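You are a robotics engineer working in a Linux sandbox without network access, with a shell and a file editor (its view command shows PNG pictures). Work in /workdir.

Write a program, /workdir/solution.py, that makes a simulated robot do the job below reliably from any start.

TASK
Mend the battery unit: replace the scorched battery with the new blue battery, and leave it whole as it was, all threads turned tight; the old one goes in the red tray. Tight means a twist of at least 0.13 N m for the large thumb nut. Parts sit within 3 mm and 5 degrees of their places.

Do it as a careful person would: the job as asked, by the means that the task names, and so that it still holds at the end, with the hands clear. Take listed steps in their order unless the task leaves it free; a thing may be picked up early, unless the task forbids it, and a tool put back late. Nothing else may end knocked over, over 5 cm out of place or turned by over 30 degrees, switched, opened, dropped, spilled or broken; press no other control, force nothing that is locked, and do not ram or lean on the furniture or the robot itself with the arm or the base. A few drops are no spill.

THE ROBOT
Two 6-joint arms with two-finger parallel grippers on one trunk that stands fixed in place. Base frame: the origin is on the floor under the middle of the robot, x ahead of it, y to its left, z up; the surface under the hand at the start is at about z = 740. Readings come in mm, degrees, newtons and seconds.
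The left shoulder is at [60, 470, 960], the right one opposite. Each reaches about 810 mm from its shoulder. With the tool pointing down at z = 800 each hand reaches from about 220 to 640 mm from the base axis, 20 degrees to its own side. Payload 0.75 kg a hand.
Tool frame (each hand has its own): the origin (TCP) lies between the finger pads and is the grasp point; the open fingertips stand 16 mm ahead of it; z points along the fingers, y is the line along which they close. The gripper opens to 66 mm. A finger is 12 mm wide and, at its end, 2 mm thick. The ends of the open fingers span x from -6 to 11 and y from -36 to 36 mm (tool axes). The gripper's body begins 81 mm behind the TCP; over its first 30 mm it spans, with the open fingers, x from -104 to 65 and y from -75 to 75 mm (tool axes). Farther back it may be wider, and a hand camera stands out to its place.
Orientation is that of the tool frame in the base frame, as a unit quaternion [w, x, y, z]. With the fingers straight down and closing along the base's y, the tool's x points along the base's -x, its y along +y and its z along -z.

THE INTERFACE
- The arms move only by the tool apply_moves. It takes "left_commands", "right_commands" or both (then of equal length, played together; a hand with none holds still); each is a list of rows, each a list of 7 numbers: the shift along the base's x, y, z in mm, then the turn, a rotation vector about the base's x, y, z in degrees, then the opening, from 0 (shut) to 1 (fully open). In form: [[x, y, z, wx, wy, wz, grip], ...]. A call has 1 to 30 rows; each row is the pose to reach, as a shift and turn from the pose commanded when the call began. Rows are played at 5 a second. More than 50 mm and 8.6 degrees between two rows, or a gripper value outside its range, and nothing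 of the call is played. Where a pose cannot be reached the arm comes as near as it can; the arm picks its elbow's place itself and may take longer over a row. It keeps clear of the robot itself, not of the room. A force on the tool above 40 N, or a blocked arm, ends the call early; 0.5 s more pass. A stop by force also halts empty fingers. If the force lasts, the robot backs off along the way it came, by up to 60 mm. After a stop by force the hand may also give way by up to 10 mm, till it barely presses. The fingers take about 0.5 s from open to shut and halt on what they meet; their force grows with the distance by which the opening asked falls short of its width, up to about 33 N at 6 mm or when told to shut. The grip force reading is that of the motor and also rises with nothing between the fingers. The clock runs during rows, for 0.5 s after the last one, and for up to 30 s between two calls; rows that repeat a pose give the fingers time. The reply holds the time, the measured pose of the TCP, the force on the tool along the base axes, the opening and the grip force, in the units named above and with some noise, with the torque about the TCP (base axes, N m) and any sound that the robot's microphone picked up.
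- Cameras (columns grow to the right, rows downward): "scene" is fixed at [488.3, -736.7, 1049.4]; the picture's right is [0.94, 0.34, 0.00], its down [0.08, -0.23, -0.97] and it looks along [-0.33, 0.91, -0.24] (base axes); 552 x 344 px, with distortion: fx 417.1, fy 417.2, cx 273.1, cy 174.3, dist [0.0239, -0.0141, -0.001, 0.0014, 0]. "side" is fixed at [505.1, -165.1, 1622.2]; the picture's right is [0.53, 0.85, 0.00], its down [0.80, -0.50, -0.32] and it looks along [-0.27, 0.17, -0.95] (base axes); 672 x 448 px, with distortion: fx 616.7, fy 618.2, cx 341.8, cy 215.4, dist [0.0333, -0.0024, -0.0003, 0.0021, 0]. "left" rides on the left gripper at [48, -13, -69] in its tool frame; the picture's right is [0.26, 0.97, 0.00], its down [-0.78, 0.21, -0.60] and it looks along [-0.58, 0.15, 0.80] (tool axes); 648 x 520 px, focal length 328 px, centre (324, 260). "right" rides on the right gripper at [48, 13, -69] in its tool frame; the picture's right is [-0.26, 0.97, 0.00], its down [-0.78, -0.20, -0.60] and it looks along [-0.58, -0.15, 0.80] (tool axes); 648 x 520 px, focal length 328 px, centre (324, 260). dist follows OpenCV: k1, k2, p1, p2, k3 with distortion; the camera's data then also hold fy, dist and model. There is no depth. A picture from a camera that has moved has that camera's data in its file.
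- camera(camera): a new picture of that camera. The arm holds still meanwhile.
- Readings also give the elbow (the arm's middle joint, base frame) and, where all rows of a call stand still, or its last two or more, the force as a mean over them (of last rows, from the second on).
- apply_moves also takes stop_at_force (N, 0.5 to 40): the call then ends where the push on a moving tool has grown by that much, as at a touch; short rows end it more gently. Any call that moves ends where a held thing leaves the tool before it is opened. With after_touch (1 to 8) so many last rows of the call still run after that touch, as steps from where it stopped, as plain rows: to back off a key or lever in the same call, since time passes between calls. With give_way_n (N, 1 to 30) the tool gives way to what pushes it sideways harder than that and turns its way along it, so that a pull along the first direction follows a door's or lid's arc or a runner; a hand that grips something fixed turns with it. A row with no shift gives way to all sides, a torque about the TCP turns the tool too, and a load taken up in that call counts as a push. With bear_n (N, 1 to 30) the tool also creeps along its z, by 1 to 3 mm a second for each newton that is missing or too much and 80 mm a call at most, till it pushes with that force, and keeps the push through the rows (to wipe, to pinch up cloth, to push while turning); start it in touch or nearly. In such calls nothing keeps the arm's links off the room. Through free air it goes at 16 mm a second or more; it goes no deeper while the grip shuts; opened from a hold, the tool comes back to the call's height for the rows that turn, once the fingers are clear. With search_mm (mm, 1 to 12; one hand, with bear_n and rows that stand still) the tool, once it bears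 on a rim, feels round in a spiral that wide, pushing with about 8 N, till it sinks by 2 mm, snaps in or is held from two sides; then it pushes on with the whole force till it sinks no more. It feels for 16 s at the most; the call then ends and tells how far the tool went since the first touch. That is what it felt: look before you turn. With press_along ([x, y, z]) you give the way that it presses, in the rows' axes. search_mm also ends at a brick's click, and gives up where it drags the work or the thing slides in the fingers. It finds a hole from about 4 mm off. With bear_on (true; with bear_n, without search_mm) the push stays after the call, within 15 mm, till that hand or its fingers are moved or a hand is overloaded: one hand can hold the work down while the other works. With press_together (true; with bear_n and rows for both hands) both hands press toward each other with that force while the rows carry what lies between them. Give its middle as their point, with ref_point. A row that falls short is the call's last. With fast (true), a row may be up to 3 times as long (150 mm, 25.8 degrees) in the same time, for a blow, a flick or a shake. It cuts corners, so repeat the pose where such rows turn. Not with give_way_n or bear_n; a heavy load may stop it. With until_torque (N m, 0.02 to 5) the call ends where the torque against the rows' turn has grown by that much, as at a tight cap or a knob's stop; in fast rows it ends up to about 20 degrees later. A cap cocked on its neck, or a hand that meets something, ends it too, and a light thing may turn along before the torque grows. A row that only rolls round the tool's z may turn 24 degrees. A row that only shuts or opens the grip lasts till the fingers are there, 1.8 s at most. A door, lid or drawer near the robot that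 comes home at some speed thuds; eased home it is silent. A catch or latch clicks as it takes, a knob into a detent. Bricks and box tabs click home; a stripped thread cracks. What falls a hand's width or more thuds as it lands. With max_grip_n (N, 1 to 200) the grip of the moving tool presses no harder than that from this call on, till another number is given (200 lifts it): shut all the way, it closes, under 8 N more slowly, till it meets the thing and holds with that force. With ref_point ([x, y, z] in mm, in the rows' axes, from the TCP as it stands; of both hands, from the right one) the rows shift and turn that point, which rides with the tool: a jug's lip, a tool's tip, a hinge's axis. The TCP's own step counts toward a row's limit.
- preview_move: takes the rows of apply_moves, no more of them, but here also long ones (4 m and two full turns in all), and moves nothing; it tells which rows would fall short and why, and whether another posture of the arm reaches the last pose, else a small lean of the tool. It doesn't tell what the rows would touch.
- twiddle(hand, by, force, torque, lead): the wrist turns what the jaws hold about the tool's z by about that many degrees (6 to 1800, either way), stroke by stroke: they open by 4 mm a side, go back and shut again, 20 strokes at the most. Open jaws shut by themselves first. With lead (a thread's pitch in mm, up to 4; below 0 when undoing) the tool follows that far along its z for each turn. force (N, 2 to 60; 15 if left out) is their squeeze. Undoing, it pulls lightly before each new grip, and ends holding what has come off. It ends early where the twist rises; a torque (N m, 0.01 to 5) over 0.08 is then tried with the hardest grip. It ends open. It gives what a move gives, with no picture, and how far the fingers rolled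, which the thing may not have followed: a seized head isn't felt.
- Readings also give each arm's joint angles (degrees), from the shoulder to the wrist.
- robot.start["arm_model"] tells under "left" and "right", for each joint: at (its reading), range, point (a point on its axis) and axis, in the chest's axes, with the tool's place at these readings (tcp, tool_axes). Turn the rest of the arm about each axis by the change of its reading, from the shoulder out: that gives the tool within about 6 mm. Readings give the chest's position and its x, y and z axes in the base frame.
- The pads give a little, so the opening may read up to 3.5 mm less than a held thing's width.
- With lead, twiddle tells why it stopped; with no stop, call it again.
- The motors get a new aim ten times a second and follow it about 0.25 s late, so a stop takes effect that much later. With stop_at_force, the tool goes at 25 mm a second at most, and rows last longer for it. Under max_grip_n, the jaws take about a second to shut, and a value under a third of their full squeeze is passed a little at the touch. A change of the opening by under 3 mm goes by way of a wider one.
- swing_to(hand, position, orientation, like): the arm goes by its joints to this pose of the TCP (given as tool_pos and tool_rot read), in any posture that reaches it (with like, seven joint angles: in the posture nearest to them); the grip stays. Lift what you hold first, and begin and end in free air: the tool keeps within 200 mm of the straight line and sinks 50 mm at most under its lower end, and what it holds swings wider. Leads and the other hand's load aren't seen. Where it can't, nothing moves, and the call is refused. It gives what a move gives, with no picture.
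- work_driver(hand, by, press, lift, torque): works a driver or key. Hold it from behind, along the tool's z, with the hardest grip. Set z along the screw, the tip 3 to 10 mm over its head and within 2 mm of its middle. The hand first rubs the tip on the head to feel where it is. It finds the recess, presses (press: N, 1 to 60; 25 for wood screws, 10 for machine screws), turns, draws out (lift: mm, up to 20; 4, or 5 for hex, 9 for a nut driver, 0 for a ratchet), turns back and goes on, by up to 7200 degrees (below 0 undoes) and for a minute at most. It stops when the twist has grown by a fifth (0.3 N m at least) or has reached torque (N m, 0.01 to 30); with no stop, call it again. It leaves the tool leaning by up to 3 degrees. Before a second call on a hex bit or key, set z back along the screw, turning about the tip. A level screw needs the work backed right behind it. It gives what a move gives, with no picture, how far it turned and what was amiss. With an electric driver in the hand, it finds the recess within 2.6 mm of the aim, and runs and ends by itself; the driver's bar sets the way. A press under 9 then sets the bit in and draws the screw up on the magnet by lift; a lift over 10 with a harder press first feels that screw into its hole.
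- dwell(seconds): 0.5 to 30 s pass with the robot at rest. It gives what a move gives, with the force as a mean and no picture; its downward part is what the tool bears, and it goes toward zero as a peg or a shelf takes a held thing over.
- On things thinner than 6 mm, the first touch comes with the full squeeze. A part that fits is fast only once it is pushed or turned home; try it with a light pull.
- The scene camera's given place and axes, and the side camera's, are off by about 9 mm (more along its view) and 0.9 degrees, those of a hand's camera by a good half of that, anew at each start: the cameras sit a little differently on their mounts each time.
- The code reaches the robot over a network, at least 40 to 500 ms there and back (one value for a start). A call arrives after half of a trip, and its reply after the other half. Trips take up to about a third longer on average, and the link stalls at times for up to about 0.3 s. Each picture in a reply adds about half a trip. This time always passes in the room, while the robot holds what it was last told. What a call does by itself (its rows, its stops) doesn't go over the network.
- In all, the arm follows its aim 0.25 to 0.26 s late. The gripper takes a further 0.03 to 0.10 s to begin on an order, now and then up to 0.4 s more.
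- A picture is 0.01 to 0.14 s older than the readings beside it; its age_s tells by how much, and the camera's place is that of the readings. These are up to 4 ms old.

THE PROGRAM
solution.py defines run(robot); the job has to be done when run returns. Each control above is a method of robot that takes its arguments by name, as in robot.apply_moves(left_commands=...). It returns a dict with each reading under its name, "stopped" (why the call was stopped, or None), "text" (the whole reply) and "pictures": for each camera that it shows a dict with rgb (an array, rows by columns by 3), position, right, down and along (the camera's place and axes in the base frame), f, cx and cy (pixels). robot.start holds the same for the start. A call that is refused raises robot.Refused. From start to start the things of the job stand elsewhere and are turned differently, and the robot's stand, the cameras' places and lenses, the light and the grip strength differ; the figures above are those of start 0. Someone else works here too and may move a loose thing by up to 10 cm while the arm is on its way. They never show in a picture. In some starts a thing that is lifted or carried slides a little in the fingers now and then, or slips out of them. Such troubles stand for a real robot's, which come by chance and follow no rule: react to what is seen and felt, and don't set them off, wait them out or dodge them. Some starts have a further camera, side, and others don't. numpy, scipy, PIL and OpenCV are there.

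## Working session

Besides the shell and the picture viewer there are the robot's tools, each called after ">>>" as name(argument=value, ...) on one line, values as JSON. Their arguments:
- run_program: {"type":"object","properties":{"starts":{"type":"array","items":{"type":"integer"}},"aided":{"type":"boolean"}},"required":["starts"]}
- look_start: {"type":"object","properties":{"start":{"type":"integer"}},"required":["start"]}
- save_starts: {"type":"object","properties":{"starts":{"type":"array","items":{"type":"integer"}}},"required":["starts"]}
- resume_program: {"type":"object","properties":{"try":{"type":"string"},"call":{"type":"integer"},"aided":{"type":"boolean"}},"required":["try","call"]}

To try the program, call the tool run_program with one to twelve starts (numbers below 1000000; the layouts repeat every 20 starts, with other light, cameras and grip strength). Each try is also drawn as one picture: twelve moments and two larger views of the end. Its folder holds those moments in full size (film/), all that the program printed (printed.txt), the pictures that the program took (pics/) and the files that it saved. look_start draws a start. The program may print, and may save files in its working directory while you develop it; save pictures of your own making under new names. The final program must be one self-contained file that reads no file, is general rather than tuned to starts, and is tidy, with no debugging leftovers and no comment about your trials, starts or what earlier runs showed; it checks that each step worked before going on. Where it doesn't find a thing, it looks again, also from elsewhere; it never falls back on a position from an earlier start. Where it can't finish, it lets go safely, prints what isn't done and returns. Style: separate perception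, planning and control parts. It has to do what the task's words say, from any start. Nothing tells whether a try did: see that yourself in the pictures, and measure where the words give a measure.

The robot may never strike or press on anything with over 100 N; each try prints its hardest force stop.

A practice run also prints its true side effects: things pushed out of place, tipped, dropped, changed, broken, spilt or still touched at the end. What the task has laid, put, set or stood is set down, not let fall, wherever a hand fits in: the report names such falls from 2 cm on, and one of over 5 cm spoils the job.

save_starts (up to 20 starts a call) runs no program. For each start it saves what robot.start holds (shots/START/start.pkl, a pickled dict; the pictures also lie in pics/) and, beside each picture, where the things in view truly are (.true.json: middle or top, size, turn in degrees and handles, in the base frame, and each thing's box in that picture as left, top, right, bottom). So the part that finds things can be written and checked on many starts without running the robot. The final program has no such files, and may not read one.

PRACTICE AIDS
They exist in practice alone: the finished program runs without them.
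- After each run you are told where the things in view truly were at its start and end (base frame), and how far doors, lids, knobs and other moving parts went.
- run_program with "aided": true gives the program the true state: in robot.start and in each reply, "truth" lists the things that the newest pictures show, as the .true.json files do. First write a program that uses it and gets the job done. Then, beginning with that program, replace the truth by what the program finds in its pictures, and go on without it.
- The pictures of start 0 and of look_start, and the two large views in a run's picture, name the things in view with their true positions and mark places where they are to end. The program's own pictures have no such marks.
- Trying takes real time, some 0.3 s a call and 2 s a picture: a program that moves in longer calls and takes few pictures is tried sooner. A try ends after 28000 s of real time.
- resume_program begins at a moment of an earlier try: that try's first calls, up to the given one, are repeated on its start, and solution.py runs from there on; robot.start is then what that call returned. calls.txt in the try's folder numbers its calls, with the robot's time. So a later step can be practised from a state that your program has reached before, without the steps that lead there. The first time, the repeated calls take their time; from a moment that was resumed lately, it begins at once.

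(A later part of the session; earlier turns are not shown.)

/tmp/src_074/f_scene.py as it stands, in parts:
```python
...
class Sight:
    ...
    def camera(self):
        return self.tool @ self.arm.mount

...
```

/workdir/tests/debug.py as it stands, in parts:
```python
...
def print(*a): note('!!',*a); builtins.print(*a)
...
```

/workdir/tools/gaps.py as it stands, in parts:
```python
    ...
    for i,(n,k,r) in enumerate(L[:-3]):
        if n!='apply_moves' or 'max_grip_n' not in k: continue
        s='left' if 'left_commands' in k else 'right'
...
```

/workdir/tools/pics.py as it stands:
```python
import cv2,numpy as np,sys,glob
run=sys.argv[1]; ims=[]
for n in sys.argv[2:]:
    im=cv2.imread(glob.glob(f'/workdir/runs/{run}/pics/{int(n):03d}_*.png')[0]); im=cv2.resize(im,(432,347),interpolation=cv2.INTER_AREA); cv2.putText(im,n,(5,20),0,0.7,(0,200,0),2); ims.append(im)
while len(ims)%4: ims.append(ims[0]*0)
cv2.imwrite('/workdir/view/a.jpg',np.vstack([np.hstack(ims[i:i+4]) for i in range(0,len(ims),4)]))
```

>>> run_program(starts=[120,121,122,123,124,125,126,127,128,129])

```text
start 120: the program ran to its end; ended at 694 s after 390 calls; force stops 0; side effects: none; picture: runs/074_start120/film.png
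truly, at the start (base frame, mm): blue battery middle [415.0, 44.0, 763.0], turned -90.0 degrees; blue battery middle [423.0, 148.0, 749.0], turned -24.0 degrees; yellow clamp bar middle [415.0, 10.0, 778.0], turned -90.0 degrees; large thumb nut middle [415.0, 10.0, 789.0], turned -90.0 degrees; scorched battery middle [415.0, -24.0, 763.0], turned -90.0 degrees; red tray top [347.0, -196.0, 744.0], turned -94.0 degrees; battery unit case middle [415.0, 10.0, 765.0], turned -90.0 degrees; red tray middle [347.0, -196.0, 753.0], turned -94.0 degrees; insulating tape middle [545.0, 90.0, 749.0], turned -90.0 degrees; small screw middle [599.0, 179.0, 756.0], turned 70.0 degrees; small screw middle [611.0, 222.0, 756.0], turned -24.0 degrees; steel parts dish middle [620.0, 200.0, 761.0], turned -90.0 degrees; small screw middle [631.0, 190.0, 756.0], turned 23.0 degrees; parts bin middle [640.0, -50.0, 802.0], turned -90.0 degrees; tester's TEST key middle [574.0, 357.0, 764.0], slid to -0.0 (shut 0.0, open 2.0); cell tester's contact clip middle [565.0, 383.0, 770.0], turned to -0.0 degrees (shut 0.0, open 100.0)
truly, at the end (base frame, mm): blue battery middle [409.0, 50.0, 763.0], turned -94.0 degrees; blue battery middle [405.0, -17.0, 763.0], turned 86.0 degrees; yellow clamp bar middle [407.0, 17.0, 778.0], turned -94.0 degrees; large thumb nut middle [407.0, 16.0, 789.0], turned -47.0 degrees; scorched battery middle [348.0, -195.0, 753.0], turned -95.0 degrees; red tray top [347.0, -196.0, 744.0], turned -94.0 degrees; red lead middle [365.0, -410.0, 743.0]; red tray middle [347.0, -196.0, 753.0], turned -94.0 degrees; red plug middle [451.0, -360.0, 746.0], turned -90.0 degrees; red plug middle [451.0, -460.0, 746.0], turned -90.0 degrees; white plug middle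 [451.0, -512.0, 746.0], turned -90.0 degrees; cell tester's contact clip middle [565.0, 383.0, 770.0], turned to -0.0 degrees (shut 0.0, open 100.0); tester's TEST key middle [574.0, 357.0, 764.0], slid to -0.0 (shut 0.0, open 2.0); yellow plug middle [453.0, -564.0, 746.0], turned -90.0 degrees; cell tester middle [595.0, 380.0, 754.0], turned -96.0 degrees; small circuit board middle [550.0, 520.0, 744.0], turned -83.0 degrees
truly, parts that move: tester's TEST key slides from 0 (shut) to 2 (open) mm: -0 at the start, -0 to -0 on the way, -0 at the end; cell tester's contact clip turns from 0 (shut) to 100 (open) degrees: -0 at the start, -0 to -0 on the way, -0 at the end
The thumb nut is tight at about 0.27 N m.
The battery unit is mended.

start 121: the program ran to its end; ended at 663 s after 364 calls; force stops 0; side effects: none; picture: runs/074_start121/film.png
truly, at the start (base frame, mm): blue battery middle [415.0, 44.0, 763.0], turned -90.0 degrees; blue battery middle [421.0, 207.0, 749.0], turned -166.0 degrees; yellow clamp bar middle [415.0, 10.0, 778.0], turned -90.0 degrees; large thumb nut middle [415.0, 10.0, 789.0], turned -90.0 degrees; scorched battery middle [415.0, -24.0, 763.0], turned -90.0 degrees; red tray top [360.0, -160.0, 744.0], turned -110.0 degrees; red tray middle [360.0, -160.0, 753.0], turned -110.0 degrees; battery unit case middle [415.0, 10.0, 765.0], turned -90.0 degrees; red plug middle [451.0, -360.0, 746.0], turned -90.0 degrees; red lead middle [365.0, -410.0, 743.0]; pencil middle [635.0, -195.0, 744.0], turned 8.0 degrees; parts bin middle [640.0, -50.0, 802.0], turned -90.0 degrees; insulating tape middle [545.0, 90.0, 749.0], turned -90.0 degrees; red plug middle [451.0, -460.0, 746.0], turned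 -90.0 degrees; used adapter board middle [695.0, -35.0, 748.0], turned -104.0 degrees; steel parts dish middle [620.0, 200.0, 761.0], turned -90.0 degrees
truly, at the end (base frame, mm): blue battery middle [412.0, 47.0, 763.0], turned -91.0 degrees; blue battery middle [411.0, -21.0, 763.0], turned -91.0 degrees; yellow clamp bar middle [411.0, 12.0, 778.0], turned -91.0 degrees; large thumb nut middle [411.0, 13.0, 789.0], turned -54.0 degrees; scorched battery middle [362.0, -158.0, 753.0], turned -111.0 degrees; red tray top [360.0, -160.0, 744.0], turned -110.0 degrees; red lead middle [365.0, -410.0, 743.0]; red plug middle [451.0, -360.0, 746.0], turned -90.0 degrees; red tray middle [360.0, -160.0, 753.0], turned -110.0 degrees; red plug middle [451.0, -460.0, 746.0], turned -90.0 degrees; white plug middle [450.0, -512.0, 746.0], turned -90.0 degrees; yellow plug middle [452.0, -564.0, 746.0], turned -90.0 degrees; cell tester middle [595.0, 380.0, 754.0], turned -96.0 degrees; battery unit case middle [411.0, 13.0, 765.0], turned -91.0 degrees; insulating tape middle [545.0, 90.0, 749.0], turned -90.0 degrees; steel parts dish middle [620.0, 200.0, 761.0], turned -90.0 degrees
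truly, parts that move: cell tester's contact clip turns from 0 (shut) to 100 (open) degrees: -0 at the start, -0 to -0 on the way, -0 at the end; tester's TEST key slides from 0 (shut) to 2 (open) mm: -0 at the start, -0 to -0 on the way, -0 at the end
The thumb nut is tight at about 0.27 N m.
The battery unit is mended.

start 122: the program ran to its end; ended at 733 s after 371 calls; force stops 0; side effects: none; picture: runs/074_start122/film.png
truly, at the start (base frame, mm): blue battery middle [415.0, 44.0, 763.0], turned -90.0 degrees; blue battery middle [325.0, 168.0, 749.0], turned 113.0 degrees; yellow clamp bar middle [415.0, 10.0, 778.0], turned -90.0 degrees; large thumb nut middle [415.0, 10.0, 789.0], turned -90.0 degrees; scorched battery middle [415.0, -24.0, 763.0], turned -90.0 degrees; red tray top [398.0, -155.0, 744.0], turned -83.0 degrees; red tray middle [398.0, -155.0, 753.0], turned -83.0 degrees; battery unit case middle [415.0, 10.0, 765.0], turned -90.0 degrees; insulating tape middle [545.0, 90.0, 749.0], turned -90.0 degrees; parts bin middle [640.0, -50.0, 802.0], turned -90.0 degrees; pencil middle [635.0, -195.0, 744.0], turned 8.0 degrees; red plug middle [451.0, -360.0, 746.0], turned -90.0 degrees; steel parts dish middle [620.0, 200.0, 761.0], turned -90.0 degrees; tester's TEST key middle [575.0, 357.0, 764.0], slid to -0.0 (shut 0.0, open 2.0); cell tester's contact clip middle [565.0, 383.0, 770.0], turned to -0.0 degrees (shut 0.0, open 100.0); red lead middle [365.0, -410.0, 743.0]
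truly, at the end (base frame, mm): blue battery middle [410.0, 50.0, 763.0], turned -94.0 degrees; blue battery middle [406.0, -17.0, 763.0], turned -93.0 degrees; yellow clamp bar middle [409.0, 16.0, 778.0], turned -94.0 degrees; large thumb nut middle [408.0, 16.0, 789.0], turned -48.0 degrees; scorched battery middle [399.0, -155.0, 753.0], turned -98.0 degrees; red tray top [398.0, -155.0, 744.0], turned -83.0 degrees; red lead middle [365.0, -410.0, 743.0]; red plug middle [451.0, -360.0, 746.0], turned -90.0 degrees; red plug middle [451.0, -460.0, 746.0], turned -90.0 degrees; red tray middle [398.0, -155.0, 753.0], turned -83.0 degrees; white plug middle [450.0, -512.0, 746.0], turned -90.0 degrees; cell tester's contact clip middle [565.0, 383.0, 770.0], turned to -0.0 degrees (shut 0.0, open 100.0); tester's TEST key middle [575.0, 357.0, 764.0], slid to -0.0 (shut 0.0, open 2.0); yellow plug middle [452.0, -564.0, 746.0], turned -90.0 degrees; cell tester middle [595.0, 380.0, 754.0], turned -96.0 degrees; small circuit board middle [550.0, 520.0, 744.0], turned -83.0 degrees
truly, parts that move: tester's TEST key slides from 0 (shut) to 2 (open) mm: -0 at the start, -0 to -0 on the way, -0 at the end; cell tester's contact clip turns from 0 (shut) to 100 (open) degrees: -0 at the start, -0 to -0 on the way, -0 at the end
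The thumb nut is tight at about 0.32 N m.
The battery unit is mended.

start 123: the program ran to its end; ended at 707 s after 369 calls; force stops 0; side effects: none; picture: runs/074_start123/film.png
truly, at the start (base frame, mm): blue battery middle [365.0, -6.0, 763.0], turned -90.0 degrees; blue battery middle [390.0, 198.0, 749.0], turned 107.0 degrees; yellow clamp bar middle [365.0, -40.0, 778.0], turned -90.0 degrees; large thumb nut middle [365.0, -40.0, 789.0], turned -90.0 degrees; scorched battery middle [365.0, -74.0, 763.0], turned -90.0 degrees; red tray top [330.0, -222.0, 744.0], turned -96.0 degrees; red tray middle [330.0, -222.0, 753.0], turned -96.0 degrees; battery unit case middle [365.0, -40.0, 765.0], turned -90.0 degrees; insulating tape middle [495.0, 40.0, 749.0], turned -90.0 degrees; parts bin middle [590.0, -100.0, 802.0], turned -90.0 degrees; steel parts dish middle [570.0, 150.0, 761.0], turned -90.0 degrees; red plug middle [401.0, -410.0, 746.0], turned -90.0 degrees; pencil middle [585.0, -245.0, 744.0], turned 8.0 degrees; tester's TEST key middle [524.0, 307.0, 764.0], slid to -0.0 (shut 0.0, open 2.0); cell tester's contact clip middle [515.0, 333.0, 770.0], turned to -0.0 degrees (shut 0.0, open 100.0); red lead middle [315.0, -460.0, 743.0]
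truly, at the end (base frame, mm): blue battery middle [365.0, -6.0, 763.0], turned -90.0 degrees; blue battery middle [365.0, -74.0, 763.0], turned -89.0 degrees; yellow clamp bar middle [365.0, -40.0, 778.0], turned -90.0 degrees; large thumb nut middle [365.0, -39.0, 789.0], turned 101.0 degrees; scorched battery middle [331.0, -221.0, 753.0], turned -97.0 degrees; red tray top [330.0, -222.0, 744.0], turned -97.0 degrees; red tray middle [330.0, -222.0, 753.0], turned -97.0 degrees; red plug middle [401.0, -410.0, 746.0], turned -90.0 degrees; red lead middle [315.0, -460.0, 743.0]; cell tester's contact clip middle [515.0, 333.0, 770.0], turned to -0.0 degrees (shut 0.0, open 100.0); tester's TEST key middle [524.0, 307.0, 764.0], slid to -0.0 (shut 0.0, open 2.0); red plug middle [401.0, -510.0, 746.0], turned -90.0 degrees; cell tester middle [545.0, 330.0, 754.0], turned -96.0 degrees; small circuit board middle [500.0, 470.0, 744.0], turned -83.0 degrees; white plug middle [401.0, -562.0, 746.0], turned -90.0 degrees; pencil middle [585.0, -245.0, 744.0], turned 8.0 degrees
truly, parts that move: tester's TEST key slides from 0 (shut) to 2 (open) mm: -0 at the start, -0 to -0 on the way, -0 at the end; cell tester's contact clip turns from 0 (shut) to 100 (open) degrees: -0 at the start, -0 to -0 on the way, -0 at the end
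The thumb nut is tight at about 0.28 N m.
The battery unit is mended.

start 124: the program ran to its end; ended at 615 s after 351 calls; force stops 0; side effects: none; picture: runs/074_start124/film.png
truly, at the start (base frame, mm): blue battery middle [465.0, -6.0, 763.0], turned -90.0 degrees; blue battery middle [481.0, 212.0, 749.0], turned -57.0 degrees; yellow clamp bar middle [465.0, -40.0, 778.0], turned -90.0 degrees; large thumb nut middle [465.0, -40.0, 789.0], turned -90.0 degrees; scorched battery middle [465.0, -74.0, 763.0], turned -90.0 degrees; red tray top [470.0, -200.0, 744.0], turned -102.0 degrees; red tray middle [470.0, -200.0, 753.0], turned -102.0 degrees; battery unit case middle [465.0, -40.0, 765.0], turned -90.0 degrees; red plug middle [501.0, -410.0, 746.0], turned -90.0 degrees; red lead middle [415.0, -460.0, 743.0]; parts bin middle [690.0, -100.0, 802.0], turned -90.0 degrees; insulating tape middle [595.0, 40.0, 749.0], turned -90.0 degrees; pencil middle [685.0, -245.0, 744.0], turned 8.0 degrees; red plug middle [501.0, -510.0, 746.0], turned -90.0 degrees; used adapter board middle [745.0, -85.0, 748.0], turned -104.0 degrees
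truly, at the end (base frame, mm): blue battery middle [463.0, -10.0, 763.0], turned -92.0 degrees; blue battery middle [461.0, -77.0, 763.0], turned -93.0 degrees; yellow clamp bar middle [462.0, -44.0, 778.0], turned -93.0 degrees; large thumb nut middle [462.0, -44.0, 789.0], turned 148.0 degrees; scorched battery middle [471.0, -199.0, 753.0], turned -103.0 degrees; red tray top [470.0, -200.0, 744.0], turned -102.0 degrees; red lead middle [415.0, -460.0, 743.0]; red plug middle [501.0, -410.0, 746.0], turned -90.0 degrees; red tray middle [470.0, -200.0, 753.0], turned -102.0 degrees; red plug middle [501.0, -510.0, 746.0], turned -90.0 degrees; white plug middle [500.0, -562.0, 746.0], turned -90.0 degrees; tester's TEST key middle [625.0, 307.0, 764.0], slid to -0.0 (shut 0.0, open 2.0); battery unit case middle [462.0, -44.0, 765.0], turned -93.0 degrees; cell tester middle [645.0, 330.0, 754.0], turned -96.0 degrees; yellow plug middle [502.0, -614.0, 746.0], turned -90.0 degrees
truly, parts that move: cell tester's contact clip turns from 0 (shut) to 100 (open) degrees: -0 at the start, -0 to -0 on the way, -0 at the end; tester's TEST key slides from 0 (shut) to 2 (open) mm: -0 at the start, -0 to -0 on the way, -0 at the end
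Trying to take off the thumb nut: the fingers have missed the thumb nut.
The thumb nut is tight at about 0.29 N m.
The battery unit is mended.

start 125: the program ran to its end; ended at 739 s after 382 calls; force stops 0; side effects: none; picture: runs/074_start125/film.png
truly, at the start (base frame, mm): blue battery middle [315.0, 44.0, 763.0], turned -90.0 degrees; blue battery middle [306.0, 151.0, 749.0], turned 166.0 degrees; yellow clamp bar middle [315.0, 10.0, 778.0], turned -90.0 degrees; large thumb nut middle [315.0, 10.0, 789.0], turned -90.0 degrees; scorched battery middle [315.0, -24.0, 763.0], turned -90.0 degrees; red tray top [301.0, -187.0, 744.0], turned -92.0 degrees; red tray middle [301.0, -187.0, 753.0], turned -92.0 degrees; small screw middle [499.0, 179.0, 756.0], turned 70.0 degrees; insulating tape middle [445.0, 90.0, 749.0], turned -90.0 degrees; pencil middle [535.0, -195.0, 744.0], turned 8.0 degrees; small screw middle [511.0, 221.0, 756.0], turned -24.0 degrees; steel parts dish middle [520.0, 200.0, 761.0], turned -90.0 degrees; small screw middle [531.0, 190.0, 756.0], turned 23.0 degrees; parts bin middle [540.0, -50.0, 802.0], turned -90.0 degrees; red plug middle [351.0, -360.0, 746.0], turned -90.0 degrees; battery unit case middle [315.0, 10.0, 765.0], turned -90.0 degrees
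truly, at the end (base frame, mm): blue battery middle [315.0, 45.0, 763.0], turned -91.0 degrees; blue battery middle [314.0, -22.0, 763.0], turned -91.0 degrees; yellow clamp bar middle [315.0, 11.0, 778.0], turned -91.0 degrees; large thumb nut middle [314.0, 11.0, 789.0], turned 160.0 degrees; scorched battery middle [303.0, -186.0, 753.0], turned -93.0 degrees; red tray top [301.0, -187.0, 744.0], turned -92.0 degrees; red plug middle [351.0, -360.0, 746.0], turned -90.0 degrees; red lead middle [265.0, -410.0, 743.0]; cell tester's contact clip middle [465.0, 383.0, 770.0], turned to -0.0 degrees (shut 0.0, open 100.0); red plug middle [351.0, -460.0, 746.0], turned -90.0 degrees; red tray middle [301.0, -187.0, 753.0], turned -92.0 degrees; white plug middle [350.0, -512.0, 746.0], turned -90.0 degrees; cell tester middle [495.0, 380.0, 754.0], turned -96.0 degrees; small screw middle [511.0, 221.0, 756.0], turned -24.0 degrees; yellow plug middle [352.0, -564.0, 746.0], turned -90.0 degrees; small circuit board middle [450.0, 520.0, 744.0], turned -83.0 degrees
truly, parts that move: cell tester's contact clip turns from 0 (shut) to 100 (open) degrees: -0 at the start, -0 to -0 on the way, -0 at the end; tester's TEST key slides from 0 (shut) to 2 (open) mm: -0 at the start, -0 to -0 on the way, -0 at the end
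Trying to put in the new battery: the new battery has slipped out of the fingers.
Trying to put on the thumb nut: the thumb nut has been moved.
The thumb nut is tight at about 0.28 N m.
The battery unit is mended.

start 126: the program ran to its end; ended at 625 s after 355 calls; force stops 0; side effects: none; picture: runs/074_start126/film.png
truly, at the start (base frame, mm): blue battery middle [365.0, -56.0, 763.0], turned -90.0 degrees; blue battery middle [443.0, 124.0, 749.0], turned -147.0 degrees; yellow clamp bar middle [365.0, -90.0, 778.0], turned -90.0 degrees; large thumb nut middle [365.0, -90.0, 789.0], turned -90.0 degrees; scorched battery middle [365.0, -124.0, 763.0], turned -90.0 degrees; red tray top [284.0, -294.0, 744.0], turned -88.0 degrees; red tray middle [284.0, -294.0, 753.0], turned -88.0 degrees; battery unit case middle [365.0, -90.0, 765.0], turned -90.0 degrees; parts bin middle [590.0, -150.0, 802.0], turned -90.0 degrees; pencil middle [585.0, -295.0, 744.0], turned 8.0 degrees; red plug middle [401.0, -460.0, 746.0], turned -90.0 degrees; insulating tape middle [495.0, -10.0, 749.0], turned -90.0 degrees; red lead middle [315.0, -510.0, 743.0]; used adapter board middle [645.0, -135.0, 748.0], turned -104.0 degrees; small screw middle [549.0, 79.0, 756.0], turned 70.0 degrees; used adapter board middle [678.0, -170.0, 748.0], turned -82.0 degrees
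truly, at the end (base frame, mm): blue battery middle [365.0, -58.0, 763.0], turned -90.0 degrees; blue battery middle [364.0, -126.0, 763.0], turned -90.0 degrees; yellow clamp bar middle [365.0, -92.0, 778.0], turned -90.0 degrees; large thumb nut middle [365.0, -91.0, 789.0], turned 22.0 degrees; scorched battery middle [284.0, -294.0, 753.0], turned -87.0 degrees; red tray top [284.0, -293.0, 744.0], turned -88.0 degrees; red tray middle [284.0, -293.0, 753.0], turned -88.0 degrees; red plug middle [401.0, -460.0, 746.0], turned -90.0 degrees; red lead middle [315.0, -510.0, 743.0]; battery unit case middle [365.0, -91.0, 765.0], turned -90.0 degrees; red plug middle [401.0, -560.0, 746.0], turned -90.0 degrees; pencil middle [585.0, -295.0, 744.0], turned 8.0 degrees; white plug middle [400.0, -612.0, 746.0], turned -90.0 degrees; parts bin middle [591.0, -149.0, 802.0], turned -90.0 degrees; small screw middle [561.0, 121.0, 756.0], turned -24.0 degrees; yellow plug middle [402.0, -664.0, 746.0], turned -90.0 degrees
truly, parts that move: cell tester's contact clip turns from 0 (shut) to 100 (open) degrees: -0 at the start, -0 to -0 on the way, -0 at the end; tester's TEST key slides from 0 (shut) to 2 (open) mm: -0 at the start, -0 to -0 on the way, -0 at the end; cell charger's contact clip turns from 0 (shut) to 100 (open) degrees: -0 at the start, -0 to -0 on the way, -0 at the end
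The thumb nut is tight at about 0.29 N m.
The battery unit is mended.

start 127: the program ran to its end; ended at 606 s after 350 calls; force stops 0; side effects: none; picture: runs/074_start127/film.png
truly, at the start (base frame, mm): blue battery middle [365.0, -56.0, 763.0], turned -90.0 degrees; blue battery middle [395.0, 75.0, 749.0], turned -10.0 degrees; yellow clamp bar middle [365.0, -90.0, 778.0], turned -90.0 degrees; large thumb nut middle [365.0, -90.0, 789.0], turned -90.0 degrees; scorched battery middle [365.0, -124.0, 763.0], turned -90.0 degrees; red tray top [305.0, -258.0, 744.0], turned -115.0 degrees; battery unit case middle [365.0, -90.0, 765.0], turned -90.0 degrees; red tray middle [305.0, -258.0, 753.0], turned -115.0 degrees; insulating tape middle [495.0, -10.0, 749.0], turned -90.0 degrees; small screw middle [549.0, 79.0, 756.0], turned 70.0 degrees; steel parts dish middle [570.0, 100.0, 761.0], turned -90.0 degrees; red plug middle [401.0, -460.0, 746.0], turned -90.0 degrees; pencil middle [585.0, -295.0, 744.0], turned 8.0 degrees; parts bin middle [590.0, -150.0, 802.0], turned -90.0 degrees; tester's TEST key middle [524.0, 257.0, 764.0], slid to -0.0 (shut 0.0, open 2.0); cell tester's contact clip middle [515.0, 283.0, 770.0], turned to -0.0 degrees (shut 0.0, open 100.0)
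truly, at the end (base frame, mm): blue battery middle [361.0, -58.0, 763.0], turned -90.0 degrees; blue battery middle [361.0, -126.0, 763.0], turned 89.0 degrees; yellow clamp bar middle [361.0, -92.0, 778.0], turned -90.0 degrees; large thumb nut middle [362.0, -92.0, 789.0], turned 95.0 degrees; scorched battery middle [306.0, -258.0, 753.0], turned -116.0 degrees; red tray top [305.0, -258.0, 744.0], turned -115.0 degrees; red tray middle [305.0, -258.0, 753.0], turned -115.0 degrees; red plug middle [401.0, -460.0, 746.0], turned -90.0 degrees; red lead middle [315.0, -510.0, 743.0]; cell tester's contact clip middle [515.0, 283.0, 770.0], turned to -0.0 degrees (shut 0.0, open 100.0); tester's TEST key middle [524.0, 257.0, 764.0], slid to -0.0 (shut 0.0, open 2.0); small circuit board middle [500.0, 420.0, 744.0], turned -83.0 degrees; red plug middle [401.0, -560.0, 746.0], turned -90.0 degrees; cell tester middle [545.0, 280.0, 754.0], turned -96.0 degrees; rechargeable cell middle [538.0, 375.0, 742.0], turned -66.0 degrees; battery unit case middle [362.0, -92.0, 765.0], turned -90.0 degrees
truly, parts that move: tester's TEST key slides from 0 (shut) to 2 (open) mm: -0 at the start, -0 to -0 on the way, -0 at the end; cell tester's contact clip turns from 0 (shut) to 100 (open) degrees: -0 at the start, -0 to -0 on the way, -0 at the end; cell charger's contact clip turns from 0 (shut) to 100 (open) degrees: -0 at the start, -0 to -0 on the way, -0 at the end
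Trying to put in the new battery: the new battery isn't where it was.
The thumb nut is tight at about 0.34 N m.
The battery unit is mended.

start 128: the program ran to its end; ended at 633 s after 360 calls; force stops 1, the hardest at 40 N; side effects: none; picture: runs/074_start128/film.png
truly, at the start (base frame, mm): blue battery middle [365.0, -6.0, 763.0], turned -90.0 degrees; blue battery middle [335.0, 160.0, 749.0], turned -28.0 degrees; yellow clamp bar middle [365.0, -40.0, 778.0], turned -90.0 degrees; large thumb nut middle [365.0, -40.0, 789.0], turned -90.0 degrees; scorched battery middle [365.0, -74.0, 763.0], turned -90.0 degrees; red tray top [331.0, -219.0, 744.0], turned -76.0 degrees; red tray middle [331.0, -219.0, 753.0], turned -76.0 degrees; battery unit case middle [365.0, -40.0, 765.0], turned -90.0 degrees; parts bin middle [590.0, -100.0, 802.0], turned -90.0 degrees; pencil middle [585.0, -245.0, 744.0], turned 8.0 degrees; red plug middle [401.0, -410.0, 746.0], turned -90.0 degrees; insulating tape middle [495.0, 40.0, 749.0], turned -90.0 degrees; red lead middle [315.0, -460.0, 743.0]; used adapter board middle [645.0, -85.0, 748.0], turned -104.0 degrees; used adapter board middle [678.0, -120.0, 748.0], turned -82.0 degrees; red plug middle [401.0, -510.0, 746.0], turned -90.0 degrees
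truly, at the end (base frame, mm): blue battery middle [365.0, -6.0, 763.0], turned -90.0 degrees; blue battery middle [364.0, -74.0, 763.0], turned -90.0 degrees; yellow clamp bar middle [365.0, -40.0, 778.0], turned -90.0 degrees; large thumb nut middle [364.0, -40.0, 789.0], turned 119.0 degrees; scorched battery middle [334.0, -218.0, 753.0], turned -106.0 degrees; red tray top [331.0, -219.0, 744.0], turned -76.0 degrees; red tray middle [331.0, -219.0, 753.0], turned -76.0 degrees; red plug middle [401.0, -410.0, 746.0], turned -90.0 degrees; red lead middle [315.0, -460.0, 743.0]; red plug middle [401.0, -510.0, 746.0], turned -90.0 degrees; white plug middle [400.0, -562.0, 746.0], turned -90.0 degrees; battery unit case middle [364.0, -40.0, 765.0], turned -90.0 degrees; small screw middle [561.0, 171.0, 756.0], turned -24.0 degrees; pencil middle [585.0, -245.0, 744.0], turned 8.0 degrees; yellow plug middle [402.0, -614.0, 746.0], turned -90.0 degrees; small screw middle [549.0, 129.0, 756.0], turned 70.0 degrees
truly, parts that move: cell tester's contact clip turns from 0 (shut) to 100 (open) degrees: -0 at the start, -0 to -0 on the way, -0 at the end; tester's TEST key slides from 0 (shut) to 2 (open) mm: -0 at the start, -0 to -0 on the way, -0 at the end
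The thumb nut is tight at about 0.31 N m.
The battery unit is mended.

start 129: the program ran to its end; ended at 237 s after 125 calls; force stops 6, the hardest at 47 N; side effects: bu case was pushed out of place; bu bar is still touched; bu nut is still touched; picture: runs/074_start129/film.png
truly, at the start (base frame, mm): blue battery middle [465.0, -6.0, 763.0], turned -90.0 degrees; blue battery middle [366.0, 151.0, 749.0], turned -40.0 degrees; yellow clamp bar middle [465.0, -40.0, 778.0], turned -90.0 degrees; large thumb nut middle [465.0, -40.0, 789.0], turned -90.0 degrees; scorched battery middle [465.0, -74.0, 763.0], turned -90.0 degrees; red tray top [472.0, -204.0, 744.0], turned -85.0 degrees; red tray middle [472.0, -204.0, 753.0], turned -85.0 degrees; battery unit case middle [465.0, -40.0, 765.0], turned -90.0 degrees; red plug middle [501.0, -410.0, 746.0], turned -90.0 degrees; insulating tape middle [595.0, 40.0, 749.0], turned -90.0 degrees; red lead middle [415.0, -460.0, 743.0]; parts bin middle [690.0, -100.0, 802.0], turned -90.0 degrees; small screw middle [649.0, 129.0, 756.0], turned 70.0 degrees; pencil middle [685.0, -245.0, 744.0], turned 8.0 degrees; tester's TEST key middle [625.0, 307.0, 764.0], slid to -0.0 (shut 0.0, open 2.0); cell tester's contact clip middle [615.0, 333.0, 770.0], turned to -0.0 degrees (shut 0.0, open 100.0)
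truly, at the end (base frame, mm): blue battery middle [350.0, -53.0, 764.0], turned -78.0 degrees; blue battery middle [366.0, 151.0, 749.0], turned -40.0 degrees; yellow clamp bar middle [357.0, -86.0, 778.0], turned -78.0 degrees; large thumb nut middle [357.0, -86.0, 794.0], turned -42.0 degrees; scorched battery middle [364.0, -119.0, 764.0], turned -77.0 degrees; red tray top [472.0, -205.0, 744.0], turned -85.0 degrees; battery unit case middle [357.0, -86.0, 765.0], turned -78.0 degrees; red tray middle [472.0, -205.0, 753.0], turned -85.0 degrees; insulating tape middle [595.0, 40.0, 749.0], turned -90.0 degrees; parts bin middle [690.0, -100.0, 802.0], turned -90.0 degrees; red plug middle [501.0, -410.0, 746.0], turned -90.0 degrees; pencil middle [685.0, -245.0, 744.0], turned 8.0 degrees; red lead middle [415.0, -460.0, 743.0]; cell tester's contact clip middle [615.0, 333.0, 770.0], turned to -0.0 degrees (shut 0.0, open 100.0); steel parts dish middle [670.0, 150.0, 761.0], turned -90.0 degrees; tester's TEST key middle [625.0, 307.0, 764.0], slid to -0.0 (shut 0.0, open 2.0)
truly, parts that move: tester's TEST key slides from 0 (shut) to 2 (open) mm: -0 at the start, -0 to -0 on the way, -0 at the end; cell tester's contact clip turns from 0 (shut) to 100 (open) degrees: -0 at the start, -0 to -0 on the way, -0 at the end
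Trying to take off the thumb nut: the right arm was stopped on its way.
Trying to take stock: the right arm was stopped on its way.
Trying to take stock: the right arm was stopped on its way.
Trying to draw the hands back: the right arm was stopped on its way.
Trying to draw the hands back: the right arm was stopped on its way.
Trying to draw the hands back: the right arm was stopped on its way.
Not done: take off the clamp bar; lay the scorched battery in the tray; put in the new battery; put on the clamp bar; put on the thumb nut; turn the thumb nut tight.
```

```bash
cd /workdir; awk '{printf "%s %s %s; ",$1,$2,$4}' runs/074_start129/calls.txt | sed 's/apply_moves/m/g'; echo; ls runs/074_start129/pics | grep png | tr '\n' ' '; echo; awk '{printf "%s %s %s; ",$1,$2,$4}' runs/074_start124/calls.txt | sed 's/apply_moves/m/g' | cut -c1-1500
```

```text
1 1.5 swing_to; 2 3.0 swing_to; 3 4.0 m; 4 7.0 m; 5 7.2 camera; 6 9.6 m; 7 9.8 camera; 8 12.1 m; 9 12.3 camera; 10 16.4 swing_to; 11 17.3 m; 12 20.4 m; 13 20.6 camera; 14 23.0 m; 15 23.2 camera; 16 25.7 m; 17 25.8 camera; 18 35.1 m; 19 35.4 camera; 20 37.8 m; 21 38.9 m; 22 39.1 camera; 23 41.6 m; 24 43.3 m; 25 45.0 m; 26 46.7 m; 27 48.4 m; 28 50.0 m; 29 51.2 m; 30 55.1 m; 31 56.6 m; 32 58.3 m; 33 62.2 m; 34 62.4 camera; 35 65.3 m; 36 67.0 m; 37 68.2 m; 38 72.1 m; 39 74.0 m; 40 75.8 m; 41 79.6 m; 42 79.8 camera; 43 82.4 m; 44 83.5 m; 45 84.8 m; 46 88.7 m; 47 90.2 m; 48 91.9 m; 49 95.8 m; 50 95.9 camera; 51 98.1 m; 52 99.8 m; 53 101.5 m; 54 103.2 m; 55 104.2 m; 56 105.5 m; 57 109.4 m; 58 110.5 m; 59 112.2 m; 60 116.3 m; 61 116.4 camera; 62 118.8 m; 63 120.5 m; 64 122.2 m; 65 123.8 m; 66 125.3 m; 67 126.6 m; 68 130.5 m; 69 132.5 m; 70 134.2 m; 71 138.1 m; 72 138.2 camera; 73 140.9 m; 74 142.0 m; 75 143.3 m; 76 147.2 m; 77 149.1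 m; 78 150.8 m; 79 154.7 m; 80 154.8 camera; 81 157.6 m; 82 158.6 m; 83 159.9 m; 84 163.8 m; 85 165.5 m; 86 165.6 camera; 87 168.7 m; 88 168.9 camera; 89 171.1 m; 90 171.3 camera; 91 179.2 m; 92 179.3 camera; 93 182.0 m; 94 182.9 m; 95 185.8 m; 96 187.9 m; 97 188.1 camera; 98 191.7 m; 99 191.8 camera; 100 194.2 m; 101 195.1 m; 102 198.0 m; 103 200.1 m; 104 200.2 camera; 105 203.7 m; 106 203.9 camera; 107 205.9 m; 108 206.8 m; 109 209.7 m; 110 211.8 m; 111 212.1 camera; 112 215.6 m; 113 215.8 camera; 114 217.6 m; 115 218.5 m; 116 221.4 m; 117 223.5 m; 118 223.7 camera; 119 226.9 m; 120 227.8 m; 121 230.7 m; 122 232.8 m; 123 233.0 camera; 124 235.6 m; 125 236.4 m; 
000_left.png 000_right.png 000_scene.png 000_side.png 006_left.png 008_left.png 011_left.png 016_right.png 019_right.png 021_right.png 024_right.png 027_right.png 043_right.png 054_right.png 065_right.png 079_right.png 093_right.png 102_right.png 109_right.png 112_right.png 114_right.png 117_right.png 122_right.png 125_right.png 130_right.png 133_right.png 138_right.png 141_right.png 146_right.png 152_right.png 
1 1.7 swing_to; 2 3.1 swing_to; 3 3.8 m; 4 6.8 m; 5 6.9 camera; 6 9.1 m; 7 9.2 camera; 8 11.4 m; 9 11.5 camera; 10 15.7 swing_to; 11 16.5 m; 12 19.5 m; 13 19.6 camera; 14 21.8 m; 15 21.9 camera; 16 24.1 m; 17 24.2 camera; 18 33.7 m; 19 33.8 camera; 20 36.3 m; 21 37.3 m; 22 37.4 camera; 23 39.8 m; 24 40.7 m; 25 41.9 m; 26 45.7 m; 27 46.7 m; 28 48.2 m; 29 52.1 m; 30 52.2 camera; 31 54.8 m; 32 56.4 m; 33 57.4 m; 34 61.0 m; 35 61.1 camera; 36 63.4 m; 37 64.6 m; 38 64.6 camera; 39 67.0 m; 40 68.0 m; 41 69.1 m; 42 72.9 m; 43 74.1 m; 44 75.7 m; 45 79.7 m; 46 79.7 camera; 47 82.2 m; 48 83.1 m; 49 84.3 m; 50 88.4 m; 51 89.3 m; 52 90.9 m; 53 94.7 m; 54 94.8 camera; 55 97.4 m; 56 98.8 m; 57 100.0 m; 58 103.8 m; 59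 104.8 m; 60 106.4 m; 61 110.2 m; 62 110.2 camera; 63 112.8 m; 64 113.8 m; 65 114.9 m; 66 118.9 m; 67 119.9 m; 68 121.5 m; 69 125.2 m; 70 125.3 camera; 71 128.1 m; 72 129.0 m; 73 130.2 m; 74 134.0 m; 75 134.9 m; 76 136.5 m; 77 140.3 m; 78 140.4 camera; 79 143.2 m; 80 144.1 m; 81 145.3 m; 82 149.1 m; 83 150.7 m; 84 150.7 camera; 85 153.4 m; 86 153.7 camera; 87 155.8 m; 88 155.8 camera; 89 163.2 m; 90 163.2 camera; 91 166.0 m; 92 168.6 m; 93 169.8 m; 94 170.7 m; 95 173.3 m; 96 173.4 camera; 97 181.1 m; 98 185.1 m; 99 185.2 camera; 100 187.5 m; 101 187.5 camera; 102 190.3 m; 103 191.8 m; 104 193.4 m; 105 194.4 m; 106 197.0 m; 107 197.1 camera; 108 199.4 m; 109 199.5 camera; 110 203.7 m; 111 203.8 camera; 112 206.3 m; 113 208.9 m; 114 210.1 m; 115 211.0 m; 116 213.6 m; 117 213.7 ca
```

```bash
cd /workdir; python3 tools/pics.py 074_start129 93 102 109 112 114 117 122 125; cat > solution.py <<'E'
import numpy as np
def run(robot):
    s=robot.start
    print(s.get('stopped'), [ (k,s.get(k)) for k in ('right_tool_pos','right_wrist_force','right_finger_gap','right_joint angles')])
    r=robot.camera(camera='right')
    for x in r.get('truth',[]):
        if any(w in x['name'] for w in ('nut','case')): print({k:v for k,v in x.items() if k in('name','centre','yaw','tilt')})
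E
```

```text
(no output)
```

View /workdir/view/a.jpg

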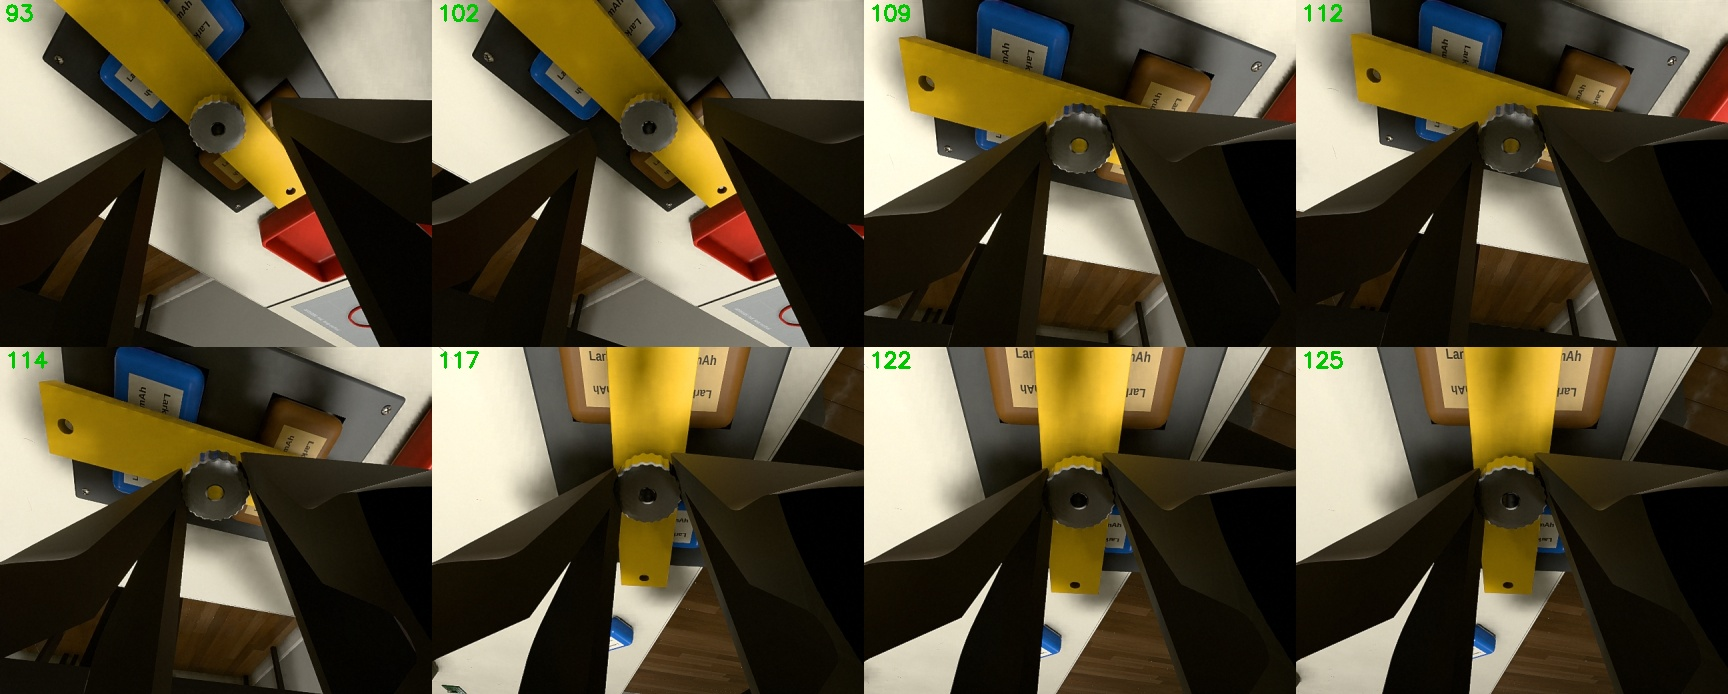

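>>> resume_program(try="074_start129", call=84, aided=true)

```text
start 129: the program ran to its end; ended at 164 s after 1 calls; force stops 0; side effects: bu nut is still touched; picture: runs/075_start129/film.png
truly, at the start (base frame, mm): blue battery middle [465.0, -6.0, 763.0], turned -90.0 degrees; blue battery middle [366.0, 151.0, 749.0], turned -40.0 degrees; yellow clamp bar middle [465.0, -40.0, 778.0], turned -90.0 degrees; large thumb nut middle [465.0, -40.0, 789.0], turned -90.0 degrees; scorched battery middle [465.0, -74.0, 763.0], turned -90.0 degrees; red tray top [472.0, -204.0, 744.0], turned -85.0 degrees; red tray middle [472.0, -204.0, 753.0], turned -85.0 degrees; battery unit case middle [465.0, -40.0, 765.0], turned -90.0 degrees; red plug middle [501.0, -410.0, 746.0], turned -90.0 degrees; insulating tape middle [595.0, 40.0, 749.0], turned -90.0 degrees; red lead middle [415.0, -460.0, 743.0]; parts bin middle [690.0, -100.0, 802.0], turned -90.0 degrees; small screw middle [649.0, 129.0, 756.0], turned 70.0 degrees; pencil middle [685.0, -245.0, 744.0], turned 8.0 degrees; tester's TEST key middle [625.0, 307.0, 764.0], slid to -0.0 (shut 0.0, open 2.0); cell tester's contact clip middle [615.0, 333.0, 770.0], turned to -0.0 degrees (shut 0.0, open 100.0)
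truly, at the end (base frame, mm): blue battery middle [465.0, -6.0, 763.0], turned -90.0 degrees; blue battery middle [366.0, 151.0, 749.0], turned -40.0 degrees; yellow clamp bar middle [465.0, -40.0, 778.0], turned -90.0 degrees; large thumb nut middle [465.0, -40.0, 794.0], turned 39.0 degrees; scorched battery middle [464.0, -74.0, 763.0], turned -90.0 degrees; red tray top [472.0, -204.0, 744.0], turned -85.0 degrees; battery unit case middle [465.0, -40.0, 765.0], turned -90.0 degrees; insulating tape middle [595.0, 40.0, 749.0], turned -90.0 degrees; red tray middle [472.0, -204.0, 753.0], turned -85.0 degrees; parts bin middle [690.0, -100.0, 802.0], turned -90.0 degrees; steel parts dish middle [670.0, 150.0, 761.0], turned -90.0 degrees; pencil middle [685.0, -245.0, 744.0], turned 8.0 degrees; red plug middle [501.0, -410.0, 746.0], turned -90.0 degrees; pliers middle [808.0, 128.0, 748.0], turned -81.0 degrees; tester's TEST key middle [625.0, 307.0, 764.0], slid to -0.0 (shut 0.0, open 2.0); cell tester's contact clip middle [615.0, 333.0, 770.0], turned to -0.0 degrees (shut 0.0, open 100.0)
truly, parts that move: tester's TEST key slides from 0 (shut) to 2 (open) mm: -0 at the start, -0 to -0 on the way, -0 at the end; cell tester's contact clip turns from 0 (shut) to 100 (open) degrees: -0 at the start, -0 to -0 on the way, -0 at the end
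None [('right_tool_pos', [465.3, -44.5, 803.6]), ('right_wrist_force', [12.3, 13.2, 4.3]), ('right_finger_gap', 22.7), ('right_joint angles', [46.6, 64.7, 0.0, 31.3, -0.7, 86.1, -164.6])]
{'name': 'large thumb nut', 'centre': [465.0, -40.0, 794.0], 'yaw': 39.0, 'tilt': 0}
{'name': 'battery unit case', 'centre': [465.0, -40.0, 765.0], 'yaw': -90.0, 'tilt': 0}
```

>>> resume_program(try="074_start129", call=85, aided=true)

```text
start 129: the program ran to its end; ended at 166 s after 1 calls; force stops 0; side effects: bu nut is still touched; picture: runs/076_start129/film.png
truly, at the start (base frame, mm): blue battery middle [465.0, -6.0, 763.0], turned -90.0 degrees; blue battery middle [366.0, 151.0, 749.0], turned -40.0 degrees; yellow clamp bar middle [465.0, -40.0, 778.0], turned -90.0 degrees; large thumb nut middle [465.0, -40.0, 789.0], turned -90.0 degrees; scorched battery middle [465.0, -74.0, 763.0], turned -90.0 degrees; red tray top [472.0, -204.0, 744.0], turned -85.0 degrees; red tray middle [472.0, -204.0, 753.0], turned -85.0 degrees; battery unit case middle [465.0, -40.0, 765.0], turned -90.0 degrees; red plug middle [501.0, -410.0, 746.0], turned -90.0 degrees; insulating tape middle [595.0, 40.0, 749.0], turned -90.0 degrees; red lead middle [415.0, -460.0, 743.0]; parts bin middle [690.0, -100.0, 802.0], turned -90.0 degrees; small screw middle [649.0, 129.0, 756.0], turned 70.0 degrees; pencil middle [685.0, -245.0, 744.0], turned 8.0 degrees; tester's TEST key middle [625.0, 307.0, 764.0], slid to -0.0 (shut 0.0, open 2.0); cell tester's contact clip middle [615.0, 333.0, 770.0], turned to -0.0 degrees (shut 0.0, open 100.0)
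truly, at the end (base frame, mm): blue battery middle [465.0, -6.0, 763.0], turned -90.0 degrees; blue battery middle [366.0, 151.0, 749.0], turned -40.0 degrees; yellow clamp bar middle [465.0, -40.0, 778.0], turned -90.0 degrees; large thumb nut middle [468.0, -37.0, 801.0], turned 39.0 degrees; scorched battery middle [464.0, -74.0, 763.0], turned -90.0 degrees; red tray top [472.0, -204.0, 744.0], turned -85.0 degrees; battery unit case middle [465.0, -40.0, 765.0], turned -90.0 degrees; insulating tape middle [595.0, 40.0, 749.0], turned -90.0 degrees; red tray middle [472.0, -204.0, 753.0], turned -85.0 degrees; parts bin middle [690.0, -100.0, 802.0], turned -90.0 degrees; steel parts dish middle [670.0, 150.0, 761.0], turned -90.0 degrees; pencil middle [685.0, -245.0, 744.0], turned 8.0 degrees; red plug middle [501.0, -410.0, 746.0], turned -90.0 degrees; pliers middle [808.0, 128.0, 748.0], turned -81.0 degrees; tester's TEST key middle [625.0, 307.0, 764.0], slid to -0.0 (shut 0.0, open 2.0); cell tester's contact clip middle [615.0, 333.0, 770.0], turned to -0.0 degrees (shut 0.0, open 100.0)
truly, parts that move: tester's TEST key slides from 0 (shut) to 2 (open) mm: -0 at the start, -0 to -0 on the way, -0 at the end; cell tester's contact clip turns from 0 (shut) to 100 (open) degrees: -0 at the start, -0 to -0 on the way, -0 at the end
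None [('right_tool_pos', [467.8, -41.7, 810.5]), ('right_wrist_force', [18.8, 19.1, -2.3]), ('right_finger_gap', 22.7), ('right_joint angles', [46.6, 64.2, 0.0, 31.0, -0.6, 85.8, -164.7])]
{'name': 'large thumb nut', 'centre': [468.0, -37.0, 801.0], 'yaw': 39.0, 'tilt': 1}
{'name': 'battery unit case', 'centre': [465.0, -40.0, 765.0], 'yaw': -90.0, 'tilt': 0}
```

>>> resume_program(try="074_start129", call=87, aided=true)

```text
start 129: the program ran to its end; ended at 169 s after 1 calls; force stops 0; side effects: bu nut is still touched; picture: runs/077_start129/film.png
truly, at the start (base frame, mm): blue battery middle [465.0, -6.0, 763.0], turned -90.0 degrees; blue battery middle [366.0, 151.0, 749.0], turned -40.0 degrees; yellow clamp bar middle [465.0, -40.0, 778.0], turned -90.0 degrees; large thumb nut middle [465.0, -40.0, 789.0], turned -90.0 degrees; scorched battery middle [465.0, -74.0, 763.0], turned -90.0 degrees; red tray top [472.0, -204.0, 744.0], turned -85.0 degrees; red tray middle [472.0, -204.0, 753.0], turned -85.0 degrees; battery unit case middle [465.0, -40.0, 765.0], turned -90.0 degrees; red plug middle [501.0, -410.0, 746.0], turned -90.0 degrees; insulating tape middle [595.0, 40.0, 749.0], turned -90.0 degrees; red lead middle [415.0, -460.0, 743.0]; parts bin middle [690.0, -100.0, 802.0], turned -90.0 degrees; small screw middle [649.0, 129.0, 756.0], turned 70.0 degrees; pencil middle [685.0, -245.0, 744.0], turned 8.0 degrees; tester's TEST key middle [625.0, 307.0, 764.0], slid to -0.0 (shut 0.0, open 2.0); cell tester's contact clip middle [615.0, 333.0, 770.0], turned to -0.0 degrees (shut 0.0, open 100.0)
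truly, at the end (base frame, mm): blue battery middle [465.0, -6.0, 763.0], turned -90.0 degrees; blue battery middle [366.0, 151.0, 749.0], turned -40.0 degrees; yellow clamp bar middle [465.0, -40.0, 778.0], turned -90.0 degrees; large thumb nut middle [468.0, -37.0, 813.0], turned 39.0 degrees; scorched battery middle [464.0, -74.0, 763.0], turned -90.0 degrees; red tray top [472.0, -204.0, 744.0], turned -85.0 degrees; battery unit case middle [465.0, -40.0, 765.0], turned -90.0 degrees; insulating tape middle [595.0, 40.0, 749.0], turned -90.0 degrees; red tray middle [472.0, -204.0, 753.0], turned -85.0 degrees; parts bin middle [690.0, -100.0, 802.0], turned -90.0 degrees; steel parts dish middle [670.0, 150.0, 761.0], turned -90.0 degrees; pencil middle [685.0, -245.0, 744.0], turned 8.0 degrees; red plug middle [501.0, -410.0, 746.0], turned -90.0 degrees; pliers middle [808.0, 128.0, 748.0], turned -81.0 degrees; tester's TEST key middle [625.0, 307.0, 764.0], slid to -0.0 (shut 0.0, open 2.0); cell tester's contact clip middle [615.0, 333.0, 770.0], turned to -0.0 degrees (shut 0.0, open 100.0)
truly, parts that move: tester's TEST key slides from 0 (shut) to 2 (open) mm: -0 at the start, -0 to -0 on the way, -0 at the end; cell tester's contact clip turns from 0 (shut) to 100 (open) degrees: -0 at the start, -0 to -0 on the way, -0 at the end
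None [('right_tool_pos', [467.7, -41.9, 823.1]), ('right_wrist_force', [5.7, 5.3, -4.0]), ('right_finger_gap', 22.7), ('right_joint angles', [46.6, 63.9, 0.0, 29.1, -0.6, 88.1, -164.8])]
{'name': 'large thumb nut', 'centre': [468.0, -37.0, 813.0], 'yaw': 39.0, 'tilt': 1}
{'name': 'battery unit case', 'centre': [465.0, -40.0, 765.0], 'yaw': -90.0, 'tilt': 0}
```

>>> resume_program(try="074_start129", call=89, aided=true)

```text
start 129: the program ran to its end; ended at 171 s after 1 calls; force stops 0; side effects: bu nut is still touched; picture: runs/078_start129/film.png
truly, at the start (base frame, mm): blue battery middle [465.0, -6.0, 763.0], turned -90.0 degrees; blue battery middle [366.0, 151.0, 749.0], turned -40.0 degrees; yellow clamp bar middle [465.0, -40.0, 778.0], turned -90.0 degrees; large thumb nut middle [465.0, -40.0, 789.0], turned -90.0 degrees; scorched battery middle [465.0, -74.0, 763.0], turned -90.0 degrees; red tray top [472.0, -204.0, 744.0], turned -85.0 degrees; red tray middle [472.0, -204.0, 753.0], turned -85.0 degrees; battery unit case middle [465.0, -40.0, 765.0], turned -90.0 degrees; red plug middle [501.0, -410.0, 746.0], turned -90.0 degrees; insulating tape middle [595.0, 40.0, 749.0], turned -90.0 degrees; red lead middle [415.0, -460.0, 743.0]; parts bin middle [690.0, -100.0, 802.0], turned -90.0 degrees; small screw middle [649.0, 129.0, 756.0], turned 70.0 degrees; pencil middle [685.0, -245.0, 744.0], turned 8.0 degrees; tester's TEST key middle [625.0, 307.0, 764.0], slid to -0.0 (shut 0.0, open 2.0); cell tester's contact clip middle [615.0, 333.0, 770.0], turned to -0.0 degrees (shut 0.0, open 100.0)
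truly, at the end (base frame, mm): blue battery middle [465.0, -6.0, 763.0], turned -90.0 degrees; blue battery middle [366.0, 151.0, 749.0], turned -40.0 degrees; yellow clamp bar middle [465.0, -40.0, 778.0], turned -90.0 degrees; large thumb nut middle [467.0, -38.0, 805.0], turned 39.0 degrees; scorched battery middle [464.0, -74.0, 763.0], turned -90.0 degrees; red tray top [472.0, -204.0, 744.0], turned -85.0 degrees; battery unit case middle [465.0, -40.0, 765.0], turned -90.0 degrees; insulating tape middle [595.0, 40.0, 749.0], turned -90.0 degrees; red tray middle [472.0, -204.0, 753.0], turned -85.0 degrees; parts bin middle [690.0, -100.0, 802.0], turned -90.0 degrees; steel parts dish middle [670.0, 150.0, 761.0], turned -90.0 degrees; pencil middle [685.0, -245.0, 744.0], turned 8.0 degrees; red plug middle [501.0, -410.0, 746.0], turned -90.0 degrees; pliers middle [808.0, 128.0, 748.0], turned -81.0 degrees; tester's TEST key middle [625.0, 307.0, 764.0], slid to -0.0 (shut 0.0, open 2.0); cell tester's contact clip middle [615.0, 333.0, 770.0], turned to -0.0 degrees (shut 0.0, open 100.0)
truly, parts that move: tester's TEST key slides from 0 (shut) to 2 (open) mm: -0 at the start, -0 to -0 on the way, -0 at the end; cell tester's contact clip turns from 0 (shut) to 100 (open) degrees: -0 at the start, -0 to -0 on the way, -0 at the end
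None [('right_tool_pos', [467.5, -42.3, 814.7]), ('right_wrist_force', [-2.2, -2.9, 4.0]), ('right_finger_gap', 22.7), ('right_joint angles', [46.6, 64.3, 0.0, 29.9, -0.7, 87.1, -164.8])]
{'name': 'large thumb nut', 'centre': [467.0, -38.0, 805.0], 'yaw': 39.0, 'tilt': 0}
{'name': 'battery unit case', 'centre': [465.0, -40.0, 765.0], 'yaw': -90.0, 'tilt': 0}
```

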